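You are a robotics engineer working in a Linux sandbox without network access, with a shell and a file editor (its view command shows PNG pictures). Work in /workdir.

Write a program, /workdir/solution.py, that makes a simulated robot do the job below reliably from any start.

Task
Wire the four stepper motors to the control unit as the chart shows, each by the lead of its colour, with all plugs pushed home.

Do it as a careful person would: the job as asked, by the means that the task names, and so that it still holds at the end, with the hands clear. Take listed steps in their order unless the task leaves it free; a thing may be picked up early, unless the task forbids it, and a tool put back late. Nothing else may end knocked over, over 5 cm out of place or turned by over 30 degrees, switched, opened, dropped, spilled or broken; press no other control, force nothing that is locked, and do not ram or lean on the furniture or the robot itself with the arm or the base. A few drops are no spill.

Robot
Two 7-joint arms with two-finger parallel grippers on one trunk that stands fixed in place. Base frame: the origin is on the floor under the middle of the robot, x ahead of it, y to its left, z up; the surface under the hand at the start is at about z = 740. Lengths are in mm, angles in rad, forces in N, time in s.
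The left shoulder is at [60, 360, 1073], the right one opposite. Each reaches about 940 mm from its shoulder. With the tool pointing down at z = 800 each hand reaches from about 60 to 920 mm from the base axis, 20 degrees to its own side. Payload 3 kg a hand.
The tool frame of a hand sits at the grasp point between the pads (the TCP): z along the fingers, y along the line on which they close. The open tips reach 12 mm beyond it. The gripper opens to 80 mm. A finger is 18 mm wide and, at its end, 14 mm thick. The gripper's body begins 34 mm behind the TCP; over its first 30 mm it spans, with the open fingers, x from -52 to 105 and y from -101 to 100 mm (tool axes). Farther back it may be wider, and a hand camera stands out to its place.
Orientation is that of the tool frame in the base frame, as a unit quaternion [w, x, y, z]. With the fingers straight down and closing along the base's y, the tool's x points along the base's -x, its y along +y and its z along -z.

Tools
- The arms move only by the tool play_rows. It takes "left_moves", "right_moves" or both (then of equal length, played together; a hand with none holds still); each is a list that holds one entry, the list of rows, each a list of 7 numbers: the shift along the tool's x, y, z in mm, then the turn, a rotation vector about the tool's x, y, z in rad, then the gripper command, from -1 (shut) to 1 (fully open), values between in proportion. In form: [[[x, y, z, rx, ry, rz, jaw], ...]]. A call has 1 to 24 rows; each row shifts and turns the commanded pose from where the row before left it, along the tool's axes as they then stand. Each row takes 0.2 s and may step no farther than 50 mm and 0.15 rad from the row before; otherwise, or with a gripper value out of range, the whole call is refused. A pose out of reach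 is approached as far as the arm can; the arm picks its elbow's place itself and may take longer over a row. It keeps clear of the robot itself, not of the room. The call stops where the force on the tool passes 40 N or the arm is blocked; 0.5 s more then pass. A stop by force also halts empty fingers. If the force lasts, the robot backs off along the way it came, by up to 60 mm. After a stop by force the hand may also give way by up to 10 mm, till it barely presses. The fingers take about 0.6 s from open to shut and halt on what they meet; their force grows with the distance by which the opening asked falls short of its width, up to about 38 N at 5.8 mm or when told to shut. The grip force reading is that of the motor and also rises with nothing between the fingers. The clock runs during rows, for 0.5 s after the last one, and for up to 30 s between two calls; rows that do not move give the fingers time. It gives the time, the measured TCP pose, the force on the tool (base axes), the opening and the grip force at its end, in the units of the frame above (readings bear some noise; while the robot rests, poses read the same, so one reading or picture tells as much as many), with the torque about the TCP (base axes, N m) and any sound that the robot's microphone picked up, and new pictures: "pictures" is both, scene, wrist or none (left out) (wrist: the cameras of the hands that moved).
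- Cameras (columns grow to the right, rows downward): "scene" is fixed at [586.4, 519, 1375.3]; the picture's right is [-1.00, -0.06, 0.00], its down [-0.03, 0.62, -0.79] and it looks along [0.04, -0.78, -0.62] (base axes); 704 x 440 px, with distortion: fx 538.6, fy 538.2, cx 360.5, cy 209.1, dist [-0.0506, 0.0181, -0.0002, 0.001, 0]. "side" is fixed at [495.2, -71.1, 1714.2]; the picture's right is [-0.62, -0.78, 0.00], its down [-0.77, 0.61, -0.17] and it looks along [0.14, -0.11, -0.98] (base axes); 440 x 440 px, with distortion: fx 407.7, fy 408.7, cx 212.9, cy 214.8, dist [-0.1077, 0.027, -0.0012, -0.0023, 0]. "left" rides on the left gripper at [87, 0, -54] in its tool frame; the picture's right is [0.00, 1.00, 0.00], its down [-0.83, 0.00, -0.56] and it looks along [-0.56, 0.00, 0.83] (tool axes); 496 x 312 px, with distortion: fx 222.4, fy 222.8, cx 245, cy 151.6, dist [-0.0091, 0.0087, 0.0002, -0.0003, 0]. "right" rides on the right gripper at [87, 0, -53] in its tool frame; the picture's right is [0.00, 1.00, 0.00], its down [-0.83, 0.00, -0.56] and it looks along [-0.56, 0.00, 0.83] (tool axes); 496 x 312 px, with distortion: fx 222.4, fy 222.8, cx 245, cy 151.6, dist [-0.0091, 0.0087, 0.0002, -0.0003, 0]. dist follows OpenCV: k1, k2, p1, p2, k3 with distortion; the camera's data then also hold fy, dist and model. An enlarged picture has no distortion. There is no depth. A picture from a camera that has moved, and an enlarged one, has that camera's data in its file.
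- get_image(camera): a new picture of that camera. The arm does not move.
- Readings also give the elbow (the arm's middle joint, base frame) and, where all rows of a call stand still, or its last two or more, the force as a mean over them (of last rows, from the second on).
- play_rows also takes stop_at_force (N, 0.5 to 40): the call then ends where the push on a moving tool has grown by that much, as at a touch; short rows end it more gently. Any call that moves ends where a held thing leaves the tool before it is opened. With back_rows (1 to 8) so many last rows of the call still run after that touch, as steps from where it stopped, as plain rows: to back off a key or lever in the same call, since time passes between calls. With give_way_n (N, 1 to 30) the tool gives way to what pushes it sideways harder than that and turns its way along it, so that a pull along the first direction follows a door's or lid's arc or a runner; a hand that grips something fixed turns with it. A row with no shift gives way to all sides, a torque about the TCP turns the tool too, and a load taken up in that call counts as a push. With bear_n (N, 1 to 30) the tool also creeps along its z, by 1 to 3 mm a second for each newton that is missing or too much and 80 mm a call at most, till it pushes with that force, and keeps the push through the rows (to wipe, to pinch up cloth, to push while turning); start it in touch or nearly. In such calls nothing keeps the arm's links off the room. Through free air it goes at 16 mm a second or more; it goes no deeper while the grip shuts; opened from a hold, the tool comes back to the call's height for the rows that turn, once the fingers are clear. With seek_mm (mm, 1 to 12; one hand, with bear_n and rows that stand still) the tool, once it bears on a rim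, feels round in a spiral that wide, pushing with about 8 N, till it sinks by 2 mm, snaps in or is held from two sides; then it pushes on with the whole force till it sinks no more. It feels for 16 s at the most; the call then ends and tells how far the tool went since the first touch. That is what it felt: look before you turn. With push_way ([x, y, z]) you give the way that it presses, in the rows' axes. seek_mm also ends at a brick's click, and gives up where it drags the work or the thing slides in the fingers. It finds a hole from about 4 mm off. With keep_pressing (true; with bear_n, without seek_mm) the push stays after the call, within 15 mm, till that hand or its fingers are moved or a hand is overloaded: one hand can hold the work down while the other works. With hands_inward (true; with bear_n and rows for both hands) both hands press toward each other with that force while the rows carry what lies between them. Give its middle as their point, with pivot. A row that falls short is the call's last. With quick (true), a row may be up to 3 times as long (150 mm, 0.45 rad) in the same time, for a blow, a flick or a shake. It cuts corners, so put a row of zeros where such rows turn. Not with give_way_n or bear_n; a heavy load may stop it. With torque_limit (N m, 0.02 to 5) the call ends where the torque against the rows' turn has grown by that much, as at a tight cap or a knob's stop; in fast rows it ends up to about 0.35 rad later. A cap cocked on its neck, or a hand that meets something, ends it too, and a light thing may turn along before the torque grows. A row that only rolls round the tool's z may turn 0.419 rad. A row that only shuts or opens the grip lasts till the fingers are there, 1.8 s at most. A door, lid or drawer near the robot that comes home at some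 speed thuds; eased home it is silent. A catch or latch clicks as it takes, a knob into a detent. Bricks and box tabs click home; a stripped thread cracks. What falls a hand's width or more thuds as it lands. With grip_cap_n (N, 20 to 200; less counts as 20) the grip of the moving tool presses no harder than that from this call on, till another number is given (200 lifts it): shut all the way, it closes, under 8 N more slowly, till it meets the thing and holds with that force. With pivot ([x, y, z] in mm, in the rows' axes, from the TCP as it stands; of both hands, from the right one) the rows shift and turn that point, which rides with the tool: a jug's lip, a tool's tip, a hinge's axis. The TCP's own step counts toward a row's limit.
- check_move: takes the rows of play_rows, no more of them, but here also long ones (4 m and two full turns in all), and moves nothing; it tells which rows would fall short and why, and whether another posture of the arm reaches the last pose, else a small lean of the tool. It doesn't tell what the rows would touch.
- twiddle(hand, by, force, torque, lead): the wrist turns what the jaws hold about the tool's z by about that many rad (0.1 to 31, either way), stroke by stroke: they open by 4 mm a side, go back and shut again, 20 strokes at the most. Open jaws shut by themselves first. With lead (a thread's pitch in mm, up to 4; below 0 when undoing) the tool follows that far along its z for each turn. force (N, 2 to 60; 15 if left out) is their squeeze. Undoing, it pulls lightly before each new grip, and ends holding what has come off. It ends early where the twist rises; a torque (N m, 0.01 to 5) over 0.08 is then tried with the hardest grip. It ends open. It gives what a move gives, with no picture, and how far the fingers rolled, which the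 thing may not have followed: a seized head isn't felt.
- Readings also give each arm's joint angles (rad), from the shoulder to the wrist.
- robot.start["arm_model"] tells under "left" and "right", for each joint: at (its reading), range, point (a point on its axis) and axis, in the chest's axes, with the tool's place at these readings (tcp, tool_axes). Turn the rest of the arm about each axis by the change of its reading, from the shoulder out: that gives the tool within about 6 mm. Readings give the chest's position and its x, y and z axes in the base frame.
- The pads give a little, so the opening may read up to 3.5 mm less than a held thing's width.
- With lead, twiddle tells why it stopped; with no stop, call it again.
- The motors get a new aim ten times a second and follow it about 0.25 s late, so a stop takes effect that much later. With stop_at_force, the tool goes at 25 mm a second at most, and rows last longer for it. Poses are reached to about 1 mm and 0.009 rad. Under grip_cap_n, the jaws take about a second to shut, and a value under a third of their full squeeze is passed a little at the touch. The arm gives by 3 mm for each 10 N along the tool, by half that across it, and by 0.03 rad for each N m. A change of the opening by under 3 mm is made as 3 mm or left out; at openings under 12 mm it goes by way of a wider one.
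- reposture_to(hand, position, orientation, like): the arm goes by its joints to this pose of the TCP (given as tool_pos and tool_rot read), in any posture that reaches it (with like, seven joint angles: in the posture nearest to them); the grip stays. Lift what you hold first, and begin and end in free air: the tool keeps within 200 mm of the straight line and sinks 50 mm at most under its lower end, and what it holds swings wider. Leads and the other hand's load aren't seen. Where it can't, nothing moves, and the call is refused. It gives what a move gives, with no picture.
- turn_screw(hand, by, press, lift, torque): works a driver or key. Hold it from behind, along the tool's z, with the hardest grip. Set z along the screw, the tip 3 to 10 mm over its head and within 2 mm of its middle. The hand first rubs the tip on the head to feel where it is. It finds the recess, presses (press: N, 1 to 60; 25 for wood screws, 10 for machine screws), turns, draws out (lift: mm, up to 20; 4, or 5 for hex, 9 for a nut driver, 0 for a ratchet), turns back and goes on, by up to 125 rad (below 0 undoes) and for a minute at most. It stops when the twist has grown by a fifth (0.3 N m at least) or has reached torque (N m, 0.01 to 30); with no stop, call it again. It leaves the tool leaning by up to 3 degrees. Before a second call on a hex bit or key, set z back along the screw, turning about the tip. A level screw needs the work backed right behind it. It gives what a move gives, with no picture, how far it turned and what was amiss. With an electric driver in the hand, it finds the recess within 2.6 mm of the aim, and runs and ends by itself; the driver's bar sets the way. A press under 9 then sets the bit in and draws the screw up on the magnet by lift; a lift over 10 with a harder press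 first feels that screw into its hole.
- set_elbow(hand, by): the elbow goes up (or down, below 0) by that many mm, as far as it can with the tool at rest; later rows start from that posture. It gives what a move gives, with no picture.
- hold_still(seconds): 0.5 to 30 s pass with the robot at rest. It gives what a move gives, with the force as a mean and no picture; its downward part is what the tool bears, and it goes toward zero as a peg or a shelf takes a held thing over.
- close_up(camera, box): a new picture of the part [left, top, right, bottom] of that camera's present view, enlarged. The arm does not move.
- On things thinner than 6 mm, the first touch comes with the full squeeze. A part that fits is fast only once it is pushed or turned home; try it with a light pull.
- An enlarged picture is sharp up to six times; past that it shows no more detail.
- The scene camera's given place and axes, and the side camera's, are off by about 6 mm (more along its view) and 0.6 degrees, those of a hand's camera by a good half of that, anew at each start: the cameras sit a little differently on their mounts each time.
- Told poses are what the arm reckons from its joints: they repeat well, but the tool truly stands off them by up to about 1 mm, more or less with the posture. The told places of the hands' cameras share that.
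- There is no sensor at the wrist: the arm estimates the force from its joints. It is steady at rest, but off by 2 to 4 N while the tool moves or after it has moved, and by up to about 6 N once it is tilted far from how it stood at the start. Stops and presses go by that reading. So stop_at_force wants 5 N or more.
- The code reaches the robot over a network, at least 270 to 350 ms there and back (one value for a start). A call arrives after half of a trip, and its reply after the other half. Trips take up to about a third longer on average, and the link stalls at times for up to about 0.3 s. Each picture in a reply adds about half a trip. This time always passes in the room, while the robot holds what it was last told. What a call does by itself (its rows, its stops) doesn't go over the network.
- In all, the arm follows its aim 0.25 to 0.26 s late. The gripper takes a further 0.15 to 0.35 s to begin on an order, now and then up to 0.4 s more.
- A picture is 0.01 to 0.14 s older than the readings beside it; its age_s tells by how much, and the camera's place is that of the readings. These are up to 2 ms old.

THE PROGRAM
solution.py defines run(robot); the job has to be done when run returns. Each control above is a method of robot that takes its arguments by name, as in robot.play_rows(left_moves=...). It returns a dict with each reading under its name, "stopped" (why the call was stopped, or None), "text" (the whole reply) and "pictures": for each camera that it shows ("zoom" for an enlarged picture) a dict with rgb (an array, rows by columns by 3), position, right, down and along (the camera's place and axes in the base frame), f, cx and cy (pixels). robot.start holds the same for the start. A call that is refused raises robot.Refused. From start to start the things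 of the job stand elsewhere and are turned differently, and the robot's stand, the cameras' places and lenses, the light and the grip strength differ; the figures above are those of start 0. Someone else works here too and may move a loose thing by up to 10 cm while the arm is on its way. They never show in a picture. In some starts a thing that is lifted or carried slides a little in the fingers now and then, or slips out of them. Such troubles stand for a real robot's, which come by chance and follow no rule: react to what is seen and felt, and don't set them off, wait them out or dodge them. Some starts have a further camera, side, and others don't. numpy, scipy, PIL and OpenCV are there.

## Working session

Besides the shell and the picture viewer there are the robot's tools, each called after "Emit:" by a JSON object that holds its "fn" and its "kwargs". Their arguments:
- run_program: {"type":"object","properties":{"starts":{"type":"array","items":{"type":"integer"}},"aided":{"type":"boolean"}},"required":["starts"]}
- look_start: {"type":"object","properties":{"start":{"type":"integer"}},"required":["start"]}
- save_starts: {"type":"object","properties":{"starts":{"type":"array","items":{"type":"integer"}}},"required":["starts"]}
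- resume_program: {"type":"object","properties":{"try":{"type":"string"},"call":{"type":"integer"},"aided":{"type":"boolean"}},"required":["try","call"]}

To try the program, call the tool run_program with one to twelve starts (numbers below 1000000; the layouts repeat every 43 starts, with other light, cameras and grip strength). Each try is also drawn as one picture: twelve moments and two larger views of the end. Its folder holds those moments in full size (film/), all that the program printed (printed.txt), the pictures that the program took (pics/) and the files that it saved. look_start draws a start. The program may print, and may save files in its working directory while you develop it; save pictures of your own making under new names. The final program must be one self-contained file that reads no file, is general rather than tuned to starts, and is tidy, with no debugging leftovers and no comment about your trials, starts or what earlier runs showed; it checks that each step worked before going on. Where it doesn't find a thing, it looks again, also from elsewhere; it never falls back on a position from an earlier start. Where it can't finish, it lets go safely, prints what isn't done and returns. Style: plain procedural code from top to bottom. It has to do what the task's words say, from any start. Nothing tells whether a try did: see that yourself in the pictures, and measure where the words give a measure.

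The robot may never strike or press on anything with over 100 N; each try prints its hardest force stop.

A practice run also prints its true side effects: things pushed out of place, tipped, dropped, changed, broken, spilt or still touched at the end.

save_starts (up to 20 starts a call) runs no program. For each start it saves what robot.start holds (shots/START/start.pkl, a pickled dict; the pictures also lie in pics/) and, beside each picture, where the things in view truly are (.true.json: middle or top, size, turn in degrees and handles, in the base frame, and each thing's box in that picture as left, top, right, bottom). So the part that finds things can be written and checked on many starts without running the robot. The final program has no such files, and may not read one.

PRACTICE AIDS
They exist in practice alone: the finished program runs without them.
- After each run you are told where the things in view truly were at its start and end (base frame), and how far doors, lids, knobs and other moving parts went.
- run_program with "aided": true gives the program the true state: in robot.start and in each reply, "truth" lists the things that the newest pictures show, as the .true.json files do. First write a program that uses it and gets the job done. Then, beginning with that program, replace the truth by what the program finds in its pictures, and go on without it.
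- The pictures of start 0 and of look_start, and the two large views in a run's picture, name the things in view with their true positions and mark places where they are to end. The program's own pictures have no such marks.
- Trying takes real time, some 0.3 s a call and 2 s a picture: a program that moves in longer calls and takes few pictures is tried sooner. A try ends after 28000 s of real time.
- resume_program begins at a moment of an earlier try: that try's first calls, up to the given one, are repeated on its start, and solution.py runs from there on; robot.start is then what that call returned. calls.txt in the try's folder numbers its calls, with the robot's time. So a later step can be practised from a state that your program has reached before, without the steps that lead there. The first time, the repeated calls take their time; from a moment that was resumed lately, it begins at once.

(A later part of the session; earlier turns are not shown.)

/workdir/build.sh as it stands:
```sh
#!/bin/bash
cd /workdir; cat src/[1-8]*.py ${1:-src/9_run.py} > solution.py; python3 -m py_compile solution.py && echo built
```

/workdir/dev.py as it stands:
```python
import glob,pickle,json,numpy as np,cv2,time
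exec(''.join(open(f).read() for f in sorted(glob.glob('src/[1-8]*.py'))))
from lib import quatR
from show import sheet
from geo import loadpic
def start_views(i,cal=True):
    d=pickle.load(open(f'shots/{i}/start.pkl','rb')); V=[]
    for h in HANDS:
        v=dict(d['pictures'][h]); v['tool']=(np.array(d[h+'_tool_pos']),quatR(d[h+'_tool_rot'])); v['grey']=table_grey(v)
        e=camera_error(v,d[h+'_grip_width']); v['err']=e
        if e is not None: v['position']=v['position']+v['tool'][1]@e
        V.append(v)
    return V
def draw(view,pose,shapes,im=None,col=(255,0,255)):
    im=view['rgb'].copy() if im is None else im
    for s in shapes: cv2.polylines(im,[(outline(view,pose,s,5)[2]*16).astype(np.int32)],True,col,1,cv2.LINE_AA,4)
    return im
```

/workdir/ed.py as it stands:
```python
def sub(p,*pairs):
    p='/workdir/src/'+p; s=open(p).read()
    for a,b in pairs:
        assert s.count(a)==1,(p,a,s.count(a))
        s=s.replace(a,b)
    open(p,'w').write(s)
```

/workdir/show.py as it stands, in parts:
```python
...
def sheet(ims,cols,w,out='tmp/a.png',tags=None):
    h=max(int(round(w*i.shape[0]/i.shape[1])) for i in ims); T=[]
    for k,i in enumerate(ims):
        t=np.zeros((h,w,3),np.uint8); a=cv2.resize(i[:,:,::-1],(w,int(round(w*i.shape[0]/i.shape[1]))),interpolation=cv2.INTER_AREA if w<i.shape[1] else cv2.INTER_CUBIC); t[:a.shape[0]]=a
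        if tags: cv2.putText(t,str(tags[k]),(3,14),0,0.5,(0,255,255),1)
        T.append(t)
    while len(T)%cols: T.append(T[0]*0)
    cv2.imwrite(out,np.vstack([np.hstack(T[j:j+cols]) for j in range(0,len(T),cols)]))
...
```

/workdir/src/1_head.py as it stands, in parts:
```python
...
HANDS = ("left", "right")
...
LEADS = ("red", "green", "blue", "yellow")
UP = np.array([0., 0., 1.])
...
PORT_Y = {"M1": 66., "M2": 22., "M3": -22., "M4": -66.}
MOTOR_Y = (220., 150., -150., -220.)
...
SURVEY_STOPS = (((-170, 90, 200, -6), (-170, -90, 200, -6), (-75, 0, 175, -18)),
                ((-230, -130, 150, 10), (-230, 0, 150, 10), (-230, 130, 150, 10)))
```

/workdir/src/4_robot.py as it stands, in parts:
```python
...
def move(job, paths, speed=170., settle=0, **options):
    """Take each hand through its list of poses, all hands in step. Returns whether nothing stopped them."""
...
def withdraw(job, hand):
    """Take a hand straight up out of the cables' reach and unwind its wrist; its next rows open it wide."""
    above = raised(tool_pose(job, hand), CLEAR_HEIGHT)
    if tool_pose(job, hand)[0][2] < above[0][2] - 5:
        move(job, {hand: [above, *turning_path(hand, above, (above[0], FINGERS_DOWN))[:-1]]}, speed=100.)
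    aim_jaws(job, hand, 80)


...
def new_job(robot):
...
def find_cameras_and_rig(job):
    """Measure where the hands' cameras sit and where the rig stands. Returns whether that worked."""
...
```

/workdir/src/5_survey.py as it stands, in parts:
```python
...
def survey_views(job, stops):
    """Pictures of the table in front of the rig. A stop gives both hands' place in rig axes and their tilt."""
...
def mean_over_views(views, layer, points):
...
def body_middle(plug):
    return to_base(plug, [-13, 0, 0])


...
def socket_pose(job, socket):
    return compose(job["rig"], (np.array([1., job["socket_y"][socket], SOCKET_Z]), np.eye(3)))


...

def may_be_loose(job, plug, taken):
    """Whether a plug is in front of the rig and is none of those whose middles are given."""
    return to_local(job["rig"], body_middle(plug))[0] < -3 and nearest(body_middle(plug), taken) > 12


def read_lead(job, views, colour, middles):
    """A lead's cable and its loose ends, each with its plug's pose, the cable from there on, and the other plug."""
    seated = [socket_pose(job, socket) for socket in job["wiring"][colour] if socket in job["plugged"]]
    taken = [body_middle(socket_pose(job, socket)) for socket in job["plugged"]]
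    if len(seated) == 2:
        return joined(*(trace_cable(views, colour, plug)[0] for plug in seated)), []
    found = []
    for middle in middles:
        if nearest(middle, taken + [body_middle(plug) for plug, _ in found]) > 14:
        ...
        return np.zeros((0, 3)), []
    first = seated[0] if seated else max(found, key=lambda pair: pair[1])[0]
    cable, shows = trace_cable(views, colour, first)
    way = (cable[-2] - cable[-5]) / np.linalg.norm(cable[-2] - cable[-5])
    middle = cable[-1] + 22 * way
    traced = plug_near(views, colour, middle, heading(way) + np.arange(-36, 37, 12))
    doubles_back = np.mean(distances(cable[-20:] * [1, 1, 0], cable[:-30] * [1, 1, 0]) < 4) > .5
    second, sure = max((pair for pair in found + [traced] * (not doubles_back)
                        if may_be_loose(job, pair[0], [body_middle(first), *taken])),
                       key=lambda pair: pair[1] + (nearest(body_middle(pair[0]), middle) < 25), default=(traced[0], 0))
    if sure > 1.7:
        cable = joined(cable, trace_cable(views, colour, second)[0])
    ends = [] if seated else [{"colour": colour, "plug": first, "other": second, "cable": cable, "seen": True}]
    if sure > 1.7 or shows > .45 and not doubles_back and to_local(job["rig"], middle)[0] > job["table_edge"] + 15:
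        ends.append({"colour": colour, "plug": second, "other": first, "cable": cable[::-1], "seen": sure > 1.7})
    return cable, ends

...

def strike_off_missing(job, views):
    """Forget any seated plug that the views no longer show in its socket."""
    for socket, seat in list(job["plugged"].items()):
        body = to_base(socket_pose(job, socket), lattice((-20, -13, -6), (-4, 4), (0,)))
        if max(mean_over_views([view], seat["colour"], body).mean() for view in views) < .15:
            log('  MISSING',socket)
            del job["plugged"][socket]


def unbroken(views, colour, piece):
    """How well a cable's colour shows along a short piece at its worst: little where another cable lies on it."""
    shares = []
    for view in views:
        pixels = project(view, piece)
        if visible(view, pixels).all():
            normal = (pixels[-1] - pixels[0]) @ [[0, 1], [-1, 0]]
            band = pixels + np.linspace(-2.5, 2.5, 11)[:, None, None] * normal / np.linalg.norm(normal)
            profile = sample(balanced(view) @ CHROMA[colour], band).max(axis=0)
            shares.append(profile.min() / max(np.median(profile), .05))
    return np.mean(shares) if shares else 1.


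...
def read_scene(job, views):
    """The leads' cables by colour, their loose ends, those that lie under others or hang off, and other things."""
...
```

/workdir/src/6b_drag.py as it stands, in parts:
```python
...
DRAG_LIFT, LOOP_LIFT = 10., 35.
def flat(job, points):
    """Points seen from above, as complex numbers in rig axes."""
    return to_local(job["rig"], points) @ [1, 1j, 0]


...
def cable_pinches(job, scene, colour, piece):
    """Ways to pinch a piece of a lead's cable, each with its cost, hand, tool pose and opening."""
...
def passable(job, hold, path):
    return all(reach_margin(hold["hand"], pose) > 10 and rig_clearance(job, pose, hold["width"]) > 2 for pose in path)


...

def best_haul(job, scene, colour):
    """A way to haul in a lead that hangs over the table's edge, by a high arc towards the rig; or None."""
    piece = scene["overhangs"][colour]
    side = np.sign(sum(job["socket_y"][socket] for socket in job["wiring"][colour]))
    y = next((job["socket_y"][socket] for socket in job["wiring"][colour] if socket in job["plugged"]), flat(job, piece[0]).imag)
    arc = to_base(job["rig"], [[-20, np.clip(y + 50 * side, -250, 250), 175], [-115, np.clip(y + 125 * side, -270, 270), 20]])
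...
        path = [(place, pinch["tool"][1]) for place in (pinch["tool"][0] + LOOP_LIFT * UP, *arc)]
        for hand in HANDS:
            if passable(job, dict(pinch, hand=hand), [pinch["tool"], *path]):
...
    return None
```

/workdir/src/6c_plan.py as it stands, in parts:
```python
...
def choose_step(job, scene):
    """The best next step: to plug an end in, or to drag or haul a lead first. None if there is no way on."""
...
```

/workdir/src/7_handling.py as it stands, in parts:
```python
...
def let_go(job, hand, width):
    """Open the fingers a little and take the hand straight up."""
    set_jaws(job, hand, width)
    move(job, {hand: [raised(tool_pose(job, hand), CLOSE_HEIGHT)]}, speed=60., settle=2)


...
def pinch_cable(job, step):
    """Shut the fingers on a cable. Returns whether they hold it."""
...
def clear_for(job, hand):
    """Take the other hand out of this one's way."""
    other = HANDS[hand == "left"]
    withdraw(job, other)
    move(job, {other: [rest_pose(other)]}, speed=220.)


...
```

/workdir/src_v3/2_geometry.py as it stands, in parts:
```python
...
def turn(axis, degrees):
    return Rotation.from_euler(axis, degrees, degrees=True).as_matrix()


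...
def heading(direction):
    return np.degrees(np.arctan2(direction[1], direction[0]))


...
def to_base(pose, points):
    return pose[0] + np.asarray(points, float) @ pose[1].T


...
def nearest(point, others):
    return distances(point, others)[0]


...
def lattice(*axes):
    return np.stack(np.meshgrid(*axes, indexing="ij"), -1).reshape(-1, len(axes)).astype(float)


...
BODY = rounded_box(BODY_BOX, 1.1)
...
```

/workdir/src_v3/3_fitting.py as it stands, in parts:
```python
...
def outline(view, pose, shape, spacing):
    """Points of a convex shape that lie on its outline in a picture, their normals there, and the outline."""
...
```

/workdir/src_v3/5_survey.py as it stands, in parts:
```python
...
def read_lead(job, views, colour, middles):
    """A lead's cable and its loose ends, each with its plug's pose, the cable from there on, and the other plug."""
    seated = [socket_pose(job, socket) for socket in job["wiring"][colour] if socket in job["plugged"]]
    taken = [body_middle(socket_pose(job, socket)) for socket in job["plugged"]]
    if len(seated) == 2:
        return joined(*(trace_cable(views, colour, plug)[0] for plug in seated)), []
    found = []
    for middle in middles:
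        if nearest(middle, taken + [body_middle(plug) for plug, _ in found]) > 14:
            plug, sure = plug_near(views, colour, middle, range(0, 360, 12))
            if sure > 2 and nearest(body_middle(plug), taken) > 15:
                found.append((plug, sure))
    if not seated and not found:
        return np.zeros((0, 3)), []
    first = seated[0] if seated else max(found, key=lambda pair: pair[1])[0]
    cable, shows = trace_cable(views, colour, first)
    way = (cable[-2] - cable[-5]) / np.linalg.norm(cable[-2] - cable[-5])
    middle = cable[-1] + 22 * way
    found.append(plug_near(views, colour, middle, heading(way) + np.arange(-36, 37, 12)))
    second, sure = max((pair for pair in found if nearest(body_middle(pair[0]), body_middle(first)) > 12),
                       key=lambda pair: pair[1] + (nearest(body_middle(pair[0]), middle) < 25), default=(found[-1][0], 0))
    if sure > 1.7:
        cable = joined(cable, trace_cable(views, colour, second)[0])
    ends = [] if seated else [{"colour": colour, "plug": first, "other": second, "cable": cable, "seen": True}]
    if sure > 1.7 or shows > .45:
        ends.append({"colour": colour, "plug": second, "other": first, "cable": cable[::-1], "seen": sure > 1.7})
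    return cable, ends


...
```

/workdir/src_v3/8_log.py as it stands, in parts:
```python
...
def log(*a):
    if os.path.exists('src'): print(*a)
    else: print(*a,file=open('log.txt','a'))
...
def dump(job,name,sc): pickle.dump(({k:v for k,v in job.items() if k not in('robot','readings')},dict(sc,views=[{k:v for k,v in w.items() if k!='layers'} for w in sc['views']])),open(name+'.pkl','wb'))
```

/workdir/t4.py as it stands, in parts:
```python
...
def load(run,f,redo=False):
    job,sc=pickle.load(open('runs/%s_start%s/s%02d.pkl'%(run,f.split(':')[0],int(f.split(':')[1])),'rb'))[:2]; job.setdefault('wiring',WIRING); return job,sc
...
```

View /workdir/tmp/a.png

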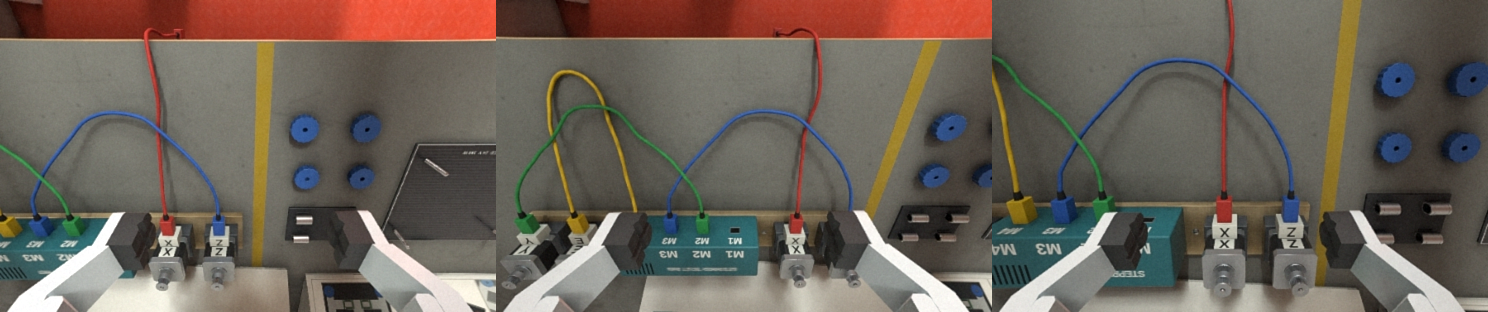

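```bash
cd /workdir && python3 - <<'E'
from ed import sub
s=open('src/5_survey.py').read()
a=s.index('def may_be_loose'); b=s.index('def read_lead'); s=s[:a]+s[b:]
a=s.index('def strike_off_missing'); b=s.index('def unbroken')
s=s[:a]+'''def account_for_seated(job, views):
    """Strike off any seated plug that the views no longer show, and hide the others from the search for loose ones."""
    for socket, seat in list(job["plugged"].items()):
        plug, colour = socket_pose(job, socket), seat["colour"]
        if max(mean_over_views([view], colour, to_base(plug, lattice((-20, -13, -6), (-4, 4), (0,)))).mean()
               for view in views) < .15:
            log('  MISSING',socket)
            del job["plugged"][socket]
            continue
        for view, layer in itertools.product(views, (colour, "thick " + colour)):
            cv2.fillConvexPoly(view["layers"][layer], np.int32(outline(view, plug, BODY, 5.)[2].round()), 0.)


'''+s[b:]
open('src/5_survey.py','w').write(s)
sub('5_survey.py',("strike_off_missing(job, views)","account_for_seated(job, views)"),
("may_be_loose(job, plug, taken):","nearest(body_middle(plug), taken) > 15:"),
("may_be_loose(job, pair[0], [body_middle(first), *taken])),","nearest(body_middle(pair[0]), [body_middle(first), *taken]) > 12),"))
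E
OMP_NUM_THREADS=1 python3 t5.py -r 015/14:11 015/28:5 015/6:6; sed -i "s/^PRE=.*/PRE=['E','M3','M2','Y','X']/" dev_v3.py; ./build.sh dev_v3.py
```

```text
015 14:11 0s drag None l 0  
015 28:5 1s drag Y r 12 (13, 150, 25, -35, 10.0, '(-11 5 6|82 0 0)') 
015 6:6 1s drag Y r 8 (16, 59, 85, 35, 10.0, '(-67 60 6|122 0 0)') 
built
```

Emit:
{"fn": "resume_program", "kwargs": {"try": "015_start14", "call": 240}}

```text
start 14: the program ran to its end; ended at 1024 s after 277 calls; force stops 0; side effects: none; picture: runs/016_start14/film.png
truly, at the start (base frame, mm): red lead middle [670.0, 254.0, 742.0]; red plug middle [671.0, 136.0, 746.0], turned -168.0 degrees; red plug middle [716.0, 145.0, 746.0], turned -168.0 degrees; green lead middle [721.0, -238.0, 742.0]; green plug middle [717.0, -137.0, 746.0], turned -19.0 degrees; green plug middle [743.0, -112.0, 746.0], turned 0.0 degrees; blue lead middle [729.0, 140.0, 744.0]; blue plug middle [677.0, 36.0, 746.0], turned 164.0 degrees; blue plug middle [721.0, 24.0, 746.0], turned 164.0 degrees; yellow lead middle [671.0, -205.0, 744.0]; yellow plug middle [603.0, -107.0, 746.0], turned 24.0 degrees; yellow plug middle [646.0, -92.0, 746.0], turned 26.0 degrees; levelling nut middle [641.0, 298.0, 747.0], turned 0.0 degrees; levelling nut middle [641.0, 373.0, 747.0], turned 0.0 degrees; levelling nut middle [713.0, 310.0, 747.0], turned 0.0 degrees; levelling nut middle [713.0, 385.0, 747.0], turned 0.0 degrees
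truly, at the end (base frame, mm): red lead middle [599.0, 167.0, 724.0]; red plug middle [526.0, 180.0, 565.0], turned 169.0 degrees; red plug middle [772.0, 121.0, 780.0], turned -92.0 degrees; green lead middle [673.0, -128.0, 766.0]; green plug middle [772.0, -8.0, 780.0], turned -89.0 degrees; green plug middle [772.0, -250.0, 780.0], turned -91.0 degrees; blue lead middle [674.0, 73.0, 762.0]; blue plug middle [772.0, -52.0, 780.0], turned -91.0 degrees; blue plug middle [772.0, 190.0, 780.0], turned -90.0 degrees; yellow lead middle [659.0, -144.0, 760.0]; yellow plug middle [772.0, -96.0, 780.0], turned -90.0 degrees; yellow plug middle [772.0, -180.0, 780.0], turned -89.0 degrees; levelling nut middle [641.0, 298.0, 747.0], turned 0.0 degrees; levelling nut middle [641.0, 373.0, 747.0], turned 0.0 degrees; levelling nut middle [713.0, 310.0, 747.0], turned 0.0 degrees; levelling nut middle [713.0, 385.0, 747.0], turned 0.0 degrees
8 E M3 M2 Y X Z M4
```

```bash
cd /workdir && python3 lg.py 016 14 -v | cut -c1-200 | grep -v '^$'; OMP_NUM_THREADS=1 python3 t4.py 016 14:0 14:1 14:2 14:3 14:4 14:5
```

```text
#### 14
0 
   drag red HAUL left 1.2
     overhang red 0.78 [-223.  190.   10.]
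     overhang red 0.69 [-223.  189.   10.]
1 
   drag red HAUL left 5.8
     overhang red 0.83 [-223.  200.   10.]
     overhang red 0.67 [-223.  199.   10.]
2 
   drag red HAUL left 2.5
     overhang red 0.61 [-224.  216.   10.]
     overhang red 0.49 [-225.  217.   10.]
3 
   drag red HAUL left 16.5 | cable [ 1. -2.8 -0. ] 0.6
     overhang red 0.62 [-224.  216.   10.]
     overhang red 0.55 [-224.  211.   10.]
4 
     grip blue Z (-15 76 6|-4 4 -3) 0.0 2.9 2.9
   plug blue Z left 2.9 | grasp 3.2 (-31 77 14|-4 -24 0) seated 0.7
     overhang red 0.64 [-223.  216.   10.]
     overhang red 0.56 [-225.  218.   10.]
5 
     grip yellow M4 (-154 -49 6|74 1 2) 90.0 19.0 116.0
     drag yellow M4 3.5 (5, 330, 25, -35, 10.0, '(-99 -73 6|50 0 0)')
   drag yellow M4 right 90.9 (5, 330, 25, -35, 10.0, '(-99 -73 6|50 0 0)')
     overhang red 0.7 [-223.  216.   10.]
     overhang red 0.56 [-224.  211.   10.]
6 
     grip yellow M4 (-103 -71 6|55 0 1) 90.0 1.7 91.7
   plug yellow M4 right 91.7 | grasp 1.7 (-112 -81 14|43 -12 0) seated -0.1
     overhang red 0.67 [-223.  216.   10.]
     overhang red 0.56 [-225.  218.   10.]
7  | NO STEP
     overhang red 0.66 [-223.  216.   10.]
     overhang red 0.56 [-224.  211.   10.]
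```

View /workdir/tmp/a.png

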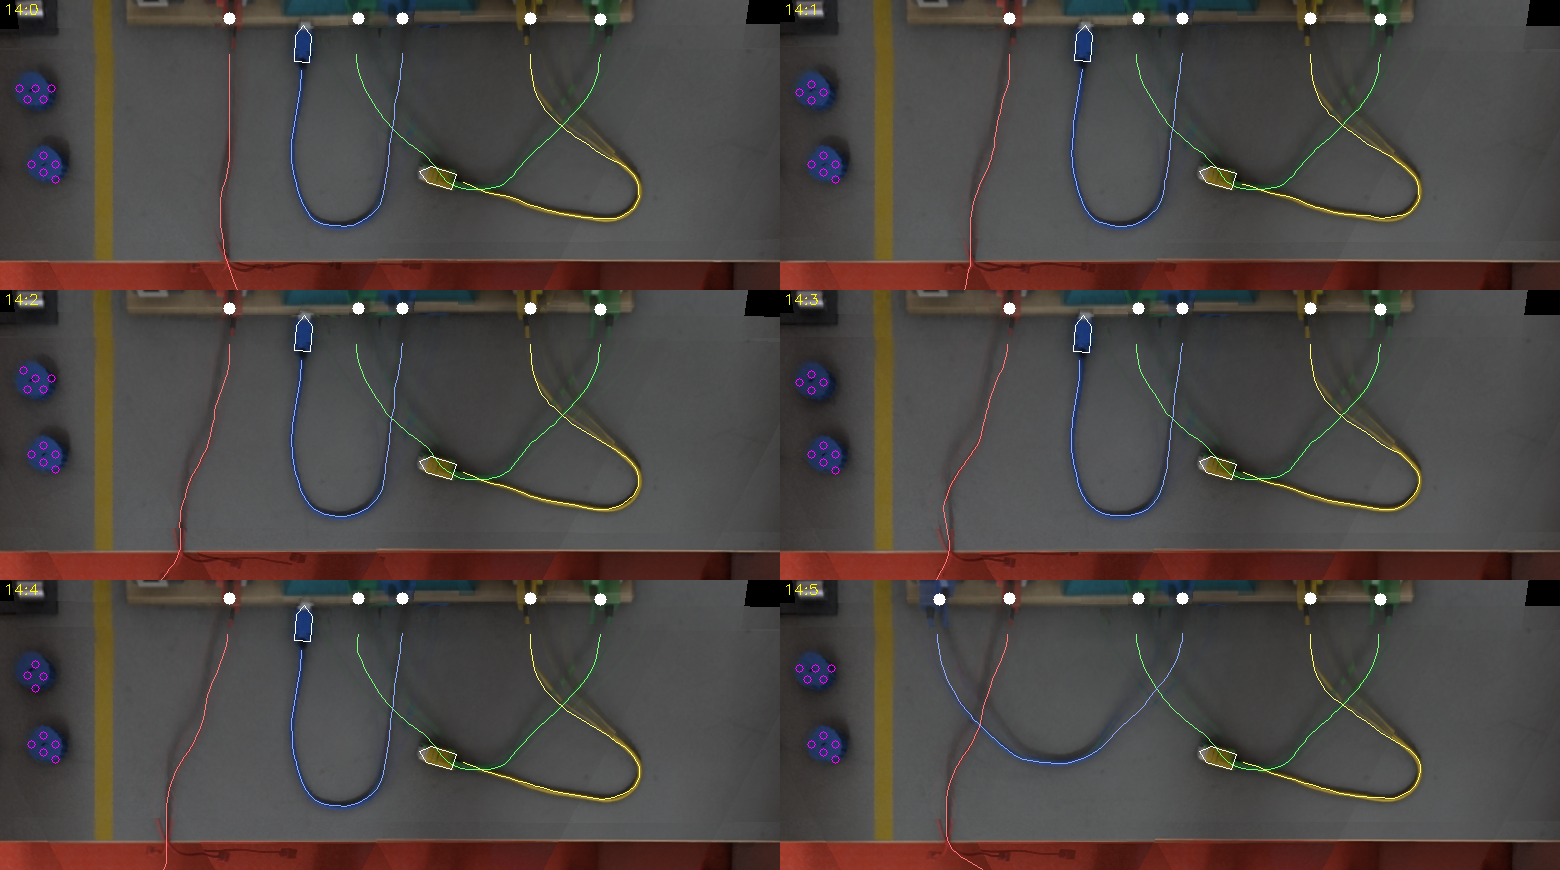

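```bash
cd /workdir && cat > dev_haul.py <<'E'
def run(robot):
    robot.start['pictures']={h:robot.get_image(camera=h)['pictures'][h] for h in HANDS}
    job=new_job(robot); job['socket_y']=dict(PORT_Y,**dict(zip('ZXEY',MOTOR_Y)))
    job['wiring']={'red':('X','M1'),'green':('Y','M2'),'blue':('Z','M3'),'yellow':('E','M4')}
    find_cameras_and_rig(job)
    for s in ['E','M3','M2','Y','X']: job['plugged'][s]={'colour':[c for c in LEADS if s in job['wiring'][c]][0],'hand':'left','depth':None}
    scene=read_scene(job,survey_views(job,SURVEY_STOPS[0])); step=choose_step(job,scene); clear_for(job,step['hand']); h=step['hand']
    pinch_cable(job,step); R=step['tool'][1]; print(heading(R[:,1])-90); ims=[]
    move(job,{h:step['path'][:1]},speed=60)
    for x,y,z,a in [(-120,170,110,0),(-20,170,175,0),(30,170,150,0),(0,200,150,45),(-50,230,110,90),(-100,250,60,90),(-140,250,20,90)]:
        move(job,{h:[(to_base(job['rig'],[x,y,z]),turn('z',a)@R)]},speed=60,settle=2); ims.append(robot.get_image(camera='scene')['pictures']['scene']['rgb'])
    let_go(job,h,20); withdraw(job,h); ims.append(robot.get_image(camera='scene')['pictures']['scene']['rgb'])
    pickle.dump(ims,open('ims.pkl','wb'))
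E
./build.sh dev_haul.py
```

```text
built
```

Emit:
{"fn": "resume_program", "kwargs": {"try": "015_start14", "call": 240}}

```text
start 14: the program ran to its end; ended at 560 s after 41 calls; force stops 0; side effects: none; picture: runs/017_start14/film.png
truly, at the start (base frame, mm): red lead middle [670.0, 254.0, 742.0]; red plug middle [671.0, 136.0, 746.0], turned -168.0 degrees; red plug middle [716.0, 145.0, 746.0], turned -168.0 degrees; green lead middle [721.0, -238.0, 742.0]; green plug middle [717.0, -137.0, 746.0], turned -19.0 degrees; green plug middle [743.0, -112.0, 746.0], turned 0.0 degrees; blue lead middle [729.0, 140.0, 744.0]; blue plug middle [677.0, 36.0, 746.0], turned 164.0 degrees; blue plug middle [721.0, 24.0, 746.0], turned 164.0 degrees; yellow lead middle [671.0, -205.0, 744.0]; yellow plug middle [603.0, -107.0, 746.0], turned 24.0 degrees; yellow plug middle [646.0, -92.0, 746.0], turned 26.0 degrees; levelling nut middle [641.0, 298.0, 747.0], turned 0.0 degrees; levelling nut middle [641.0, 373.0, 747.0], turned 0.0 degrees; levelling nut middle [713.0, 310.0, 747.0], turned 0.0 degrees; levelling nut middle [713.0, 385.0, 747.0], turned 0.0 degrees
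truly, at the end (base frame, mm): red lead middle [613.0, 162.0, 765.0]; red plug middle [517.0, 181.0, 639.0], turned -42.0 degrees; red plug middle [772.0, 120.0, 780.0], turned -90.0 degrees; green lead middle [674.0, -128.0, 766.0]; green plug middle [772.0, -8.0, 780.0], turned -89.0 degrees; blue lead middle [653.0, 4.0, 751.0]; blue plug middle [772.0, -52.0, 780.0], turned -91.0 degrees; blue plug middle [759.0, 46.0, 746.0], turned -94.0 degrees; yellow lead middle [639.0, -216.0, 751.0]; yellow plug middle [627.0, -91.0, 746.0], turned -16.0 degrees; yellow plug middle [772.0, -180.0, 780.0], turned -89.0 degrees; levelling nut middle [641.0, 298.0, 747.0], turned 0.0 degrees; levelling nut middle [713.0, 310.0, 747.0], turned 0.0 degrees; levelling nut middle [641.0, 373.0, 747.0], turned 0.0 degrees; linear bearing middle [789.0, 315.0, 751.0], turned -90.0 degrees; levelling nut middle [713.0, 385.0, 747.0], turned 0.0 degrees
10.244626527093018
```

```bash
cd /workdir && python3 -c "
import pickle; from show import sheet
sheet([i[100:,150:600] for i in pickle.load(open('runs/017_start14/ims.pkl','rb'))],4,420)"
```

```text
(no output)
```

View /workdir/tmp/a.png

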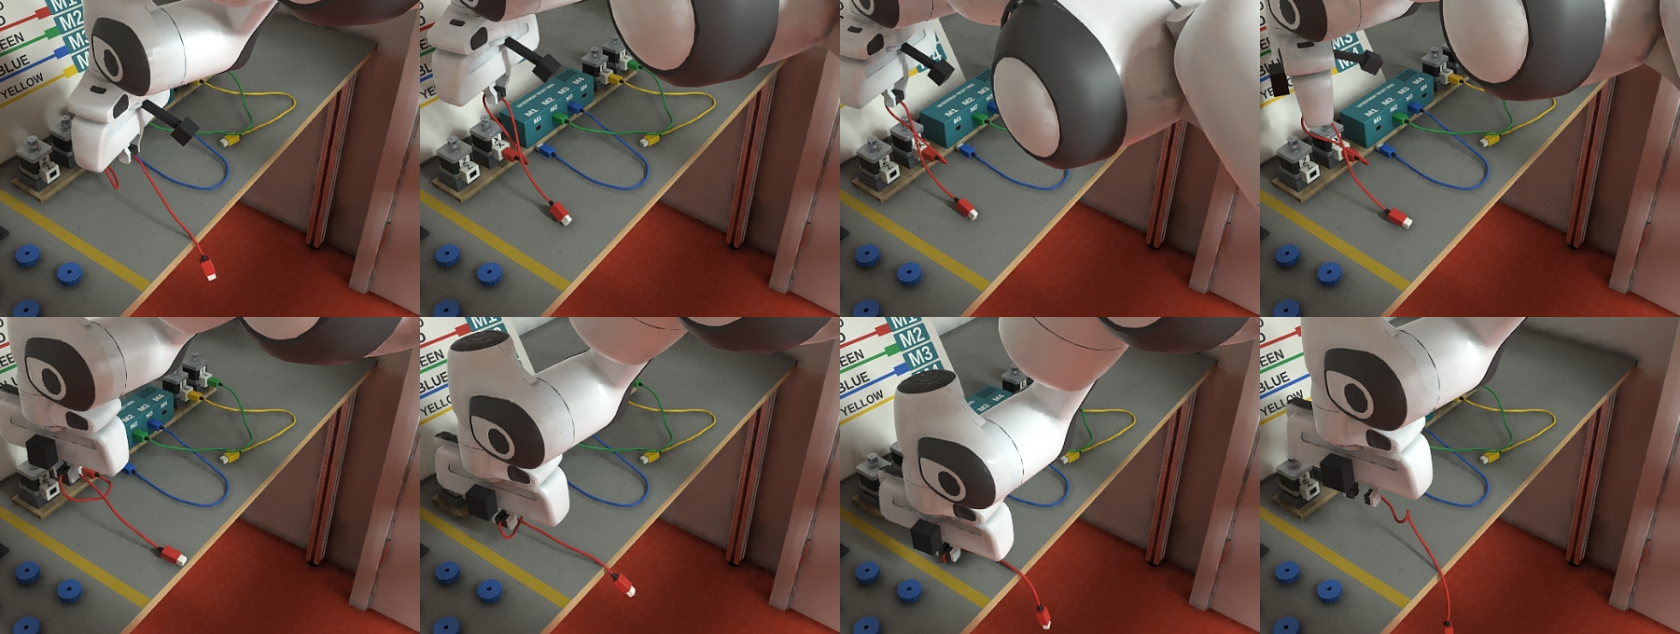

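```bash
cd /workdir && python3 - <<'E'
from ed import sub
s=open('src/6b_drag.py').read()
a=s.index('def best_haul')
s=s[:a]+'''def best_haul(job, scene, colour):
    """A way to haul in a lead that hangs over the table's edge: up towards the rig, then down to one side."""
    piece = scene["overhangs"][colour]
    y = next((job["socket_y"][socket] for socket in job["wiring"][colour] if socket in job["plugged"]), flat(job, piece[0]).imag)
    outward = np.sign(sum(job["socket_y"][socket] for socket in job["wiring"][colour]))
    for pinch in sorted(cable_pinches(job, scene, colour, piece), key=lambda pinch: pinch["cost"]):
        for side, hand in itertools.product((outward, -outward), HANDS):
            arc = to_base(job["rig"], [[-10, y + 20 * side, 170], [-25, y + 120 * side, 125], [-50, y + 160 * side, 55]])
            path = [(place, pinch["tool"][1]) for place in (pinch["tool"][0] + LOOP_LIFT * UP, *arc)]
            if abs(y + 160 * side) < 320 and passable(job, dict(pinch, hand=hand), [pinch["tool"], *path]):
                return dict(pinch, hand=hand, path=path, colour=colour)
    return None


'''
open('src/6b_drag.py','w').write(s)
E
./build.sh dev_v3.py
```

```text
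built
```

Emit:
{"fn": "resume_program", "kwargs": {"try": "015_start14", "call": 240}}

```text
start 14: the program ran to its end; ended at 862 s after 197 calls; force stops 0; side effects: none; picture: runs/018_start14/film.png
truly, at the start (base frame, mm): red lead middle [670.0, 254.0, 742.0]; red plug middle [671.0, 136.0, 746.0], turned -168.0 degrees; red plug middle [716.0, 145.0, 746.0], turned -168.0 degrees; green lead middle [721.0, -238.0, 742.0]; green plug middle [717.0, -137.0, 746.0], turned -19.0 degrees; green plug middle [743.0, -112.0, 746.0], turned 0.0 degrees; blue lead middle [729.0, 140.0, 744.0]; blue plug middle [677.0, 36.0, 746.0], turned 164.0 degrees; blue plug middle [721.0, 24.0, 746.0], turned 164.0 degrees; yellow lead middle [671.0, -205.0, 744.0]; yellow plug middle [603.0, -107.0, 746.0], turned 24.0 degrees; yellow plug middle [646.0, -92.0, 746.0], turned 26.0 degrees; levelling nut middle [641.0, 298.0, 747.0], turned 0.0 degrees; levelling nut middle [641.0, 373.0, 747.0], turned 0.0 degrees; levelling nut middle [713.0, 310.0, 747.0], turned 0.0 degrees; levelling nut middle [713.0, 385.0, 747.0], turned 0.0 degrees
truly, at the end (base frame, mm): red lead middle [663.0, 99.0, 760.0]; red plug middle [772.0, 35.0, 780.0], turned -88.0 degrees; red plug middle [772.0, 120.0, 780.0], turned -89.0 degrees; green lead middle [673.0, -128.0, 766.0]; green plug middle [772.0, -8.0, 780.0], turned -89.0 degrees; green plug middle [772.0, -250.0, 780.0], turned -91.0 degrees; blue lead middle [674.0, 73.0, 761.0]; blue plug middle [772.0, -52.0, 780.0], turned -91.0 degrees; blue plug middle [772.0, 190.0, 780.0], turned -90.0 degrees; yellow lead middle [659.0, -144.0, 760.0]; yellow plug middle [772.0, -96.0, 780.0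], turned -90.0 degrees; yellow plug middle [772.0, -180.0, 780.0], turned -89.0 degrees; levelling nut middle [713.0, 310.0, 747.0], turned 0.0 degrees; levelling nut middle [641.0, 298.0, 747.0], turned 0.0 degrees; linear bearing middle [789.0, 315.0, 751.0], turned -90.0 degrees; linear bearing middle [831.0, 315.0, 751.0], turned -90.0 degrees
6 E M3 M2 Y X Z M4 M1
```

```bash
cd /workdir && python3 lg.py 018 14 | cut -c1-200 | grep -v '^$'; OMP_NUM_THREADS=1 python3 t4.py 018 14:1 14:2 14:3 14:4
```

```text
#### 14
0 drag red HAUL left 0.0
1 Zl; 2 drag yellow M4 right 90.9 (5, 330, 25, -35, 10.0, '(-97 -74 6|49 0 0)')
3 M4r; 4 drag red M1 left 92.1 (7, 180, 50, 0, 10.0, '(-196 157 6|-130 0 0)')
5 M1l; 
```

View /workdir/tmp/a.png

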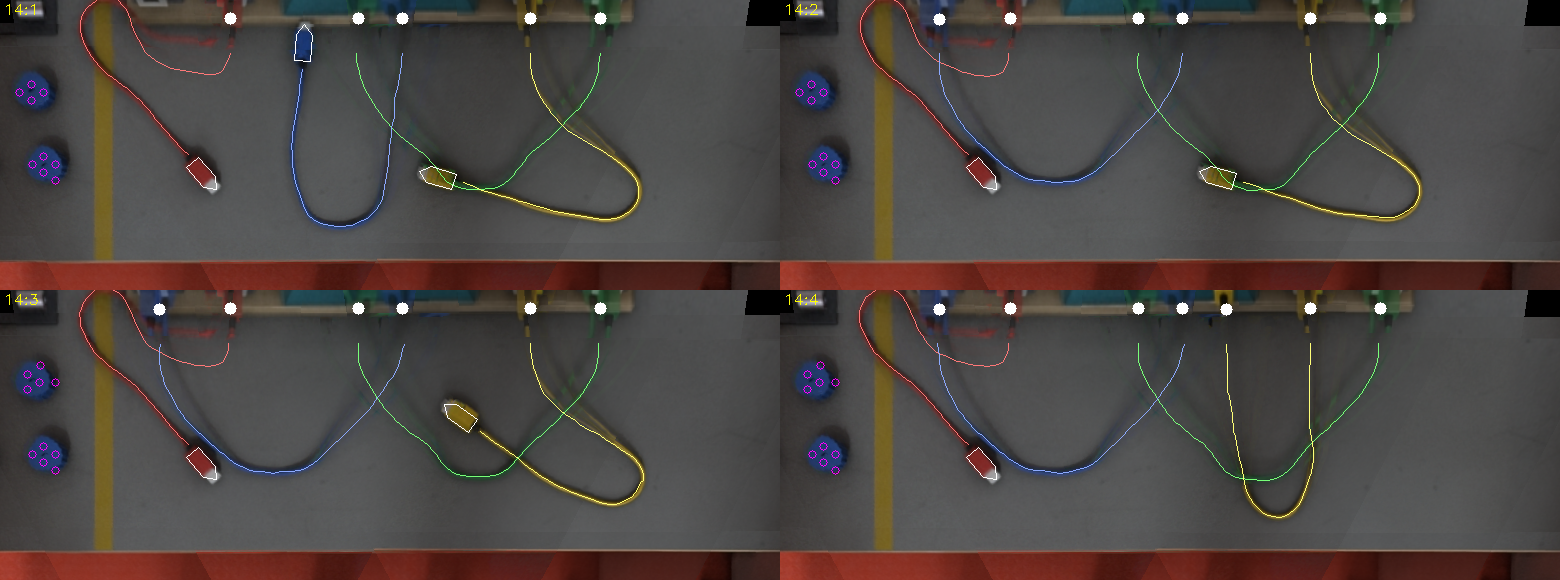

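```bash
cd /workdir && sed -i "s/^PRE=.*/PRE=[]/" dev_v3.py; ./build.sh dev_v3.py
```

```text
built
```

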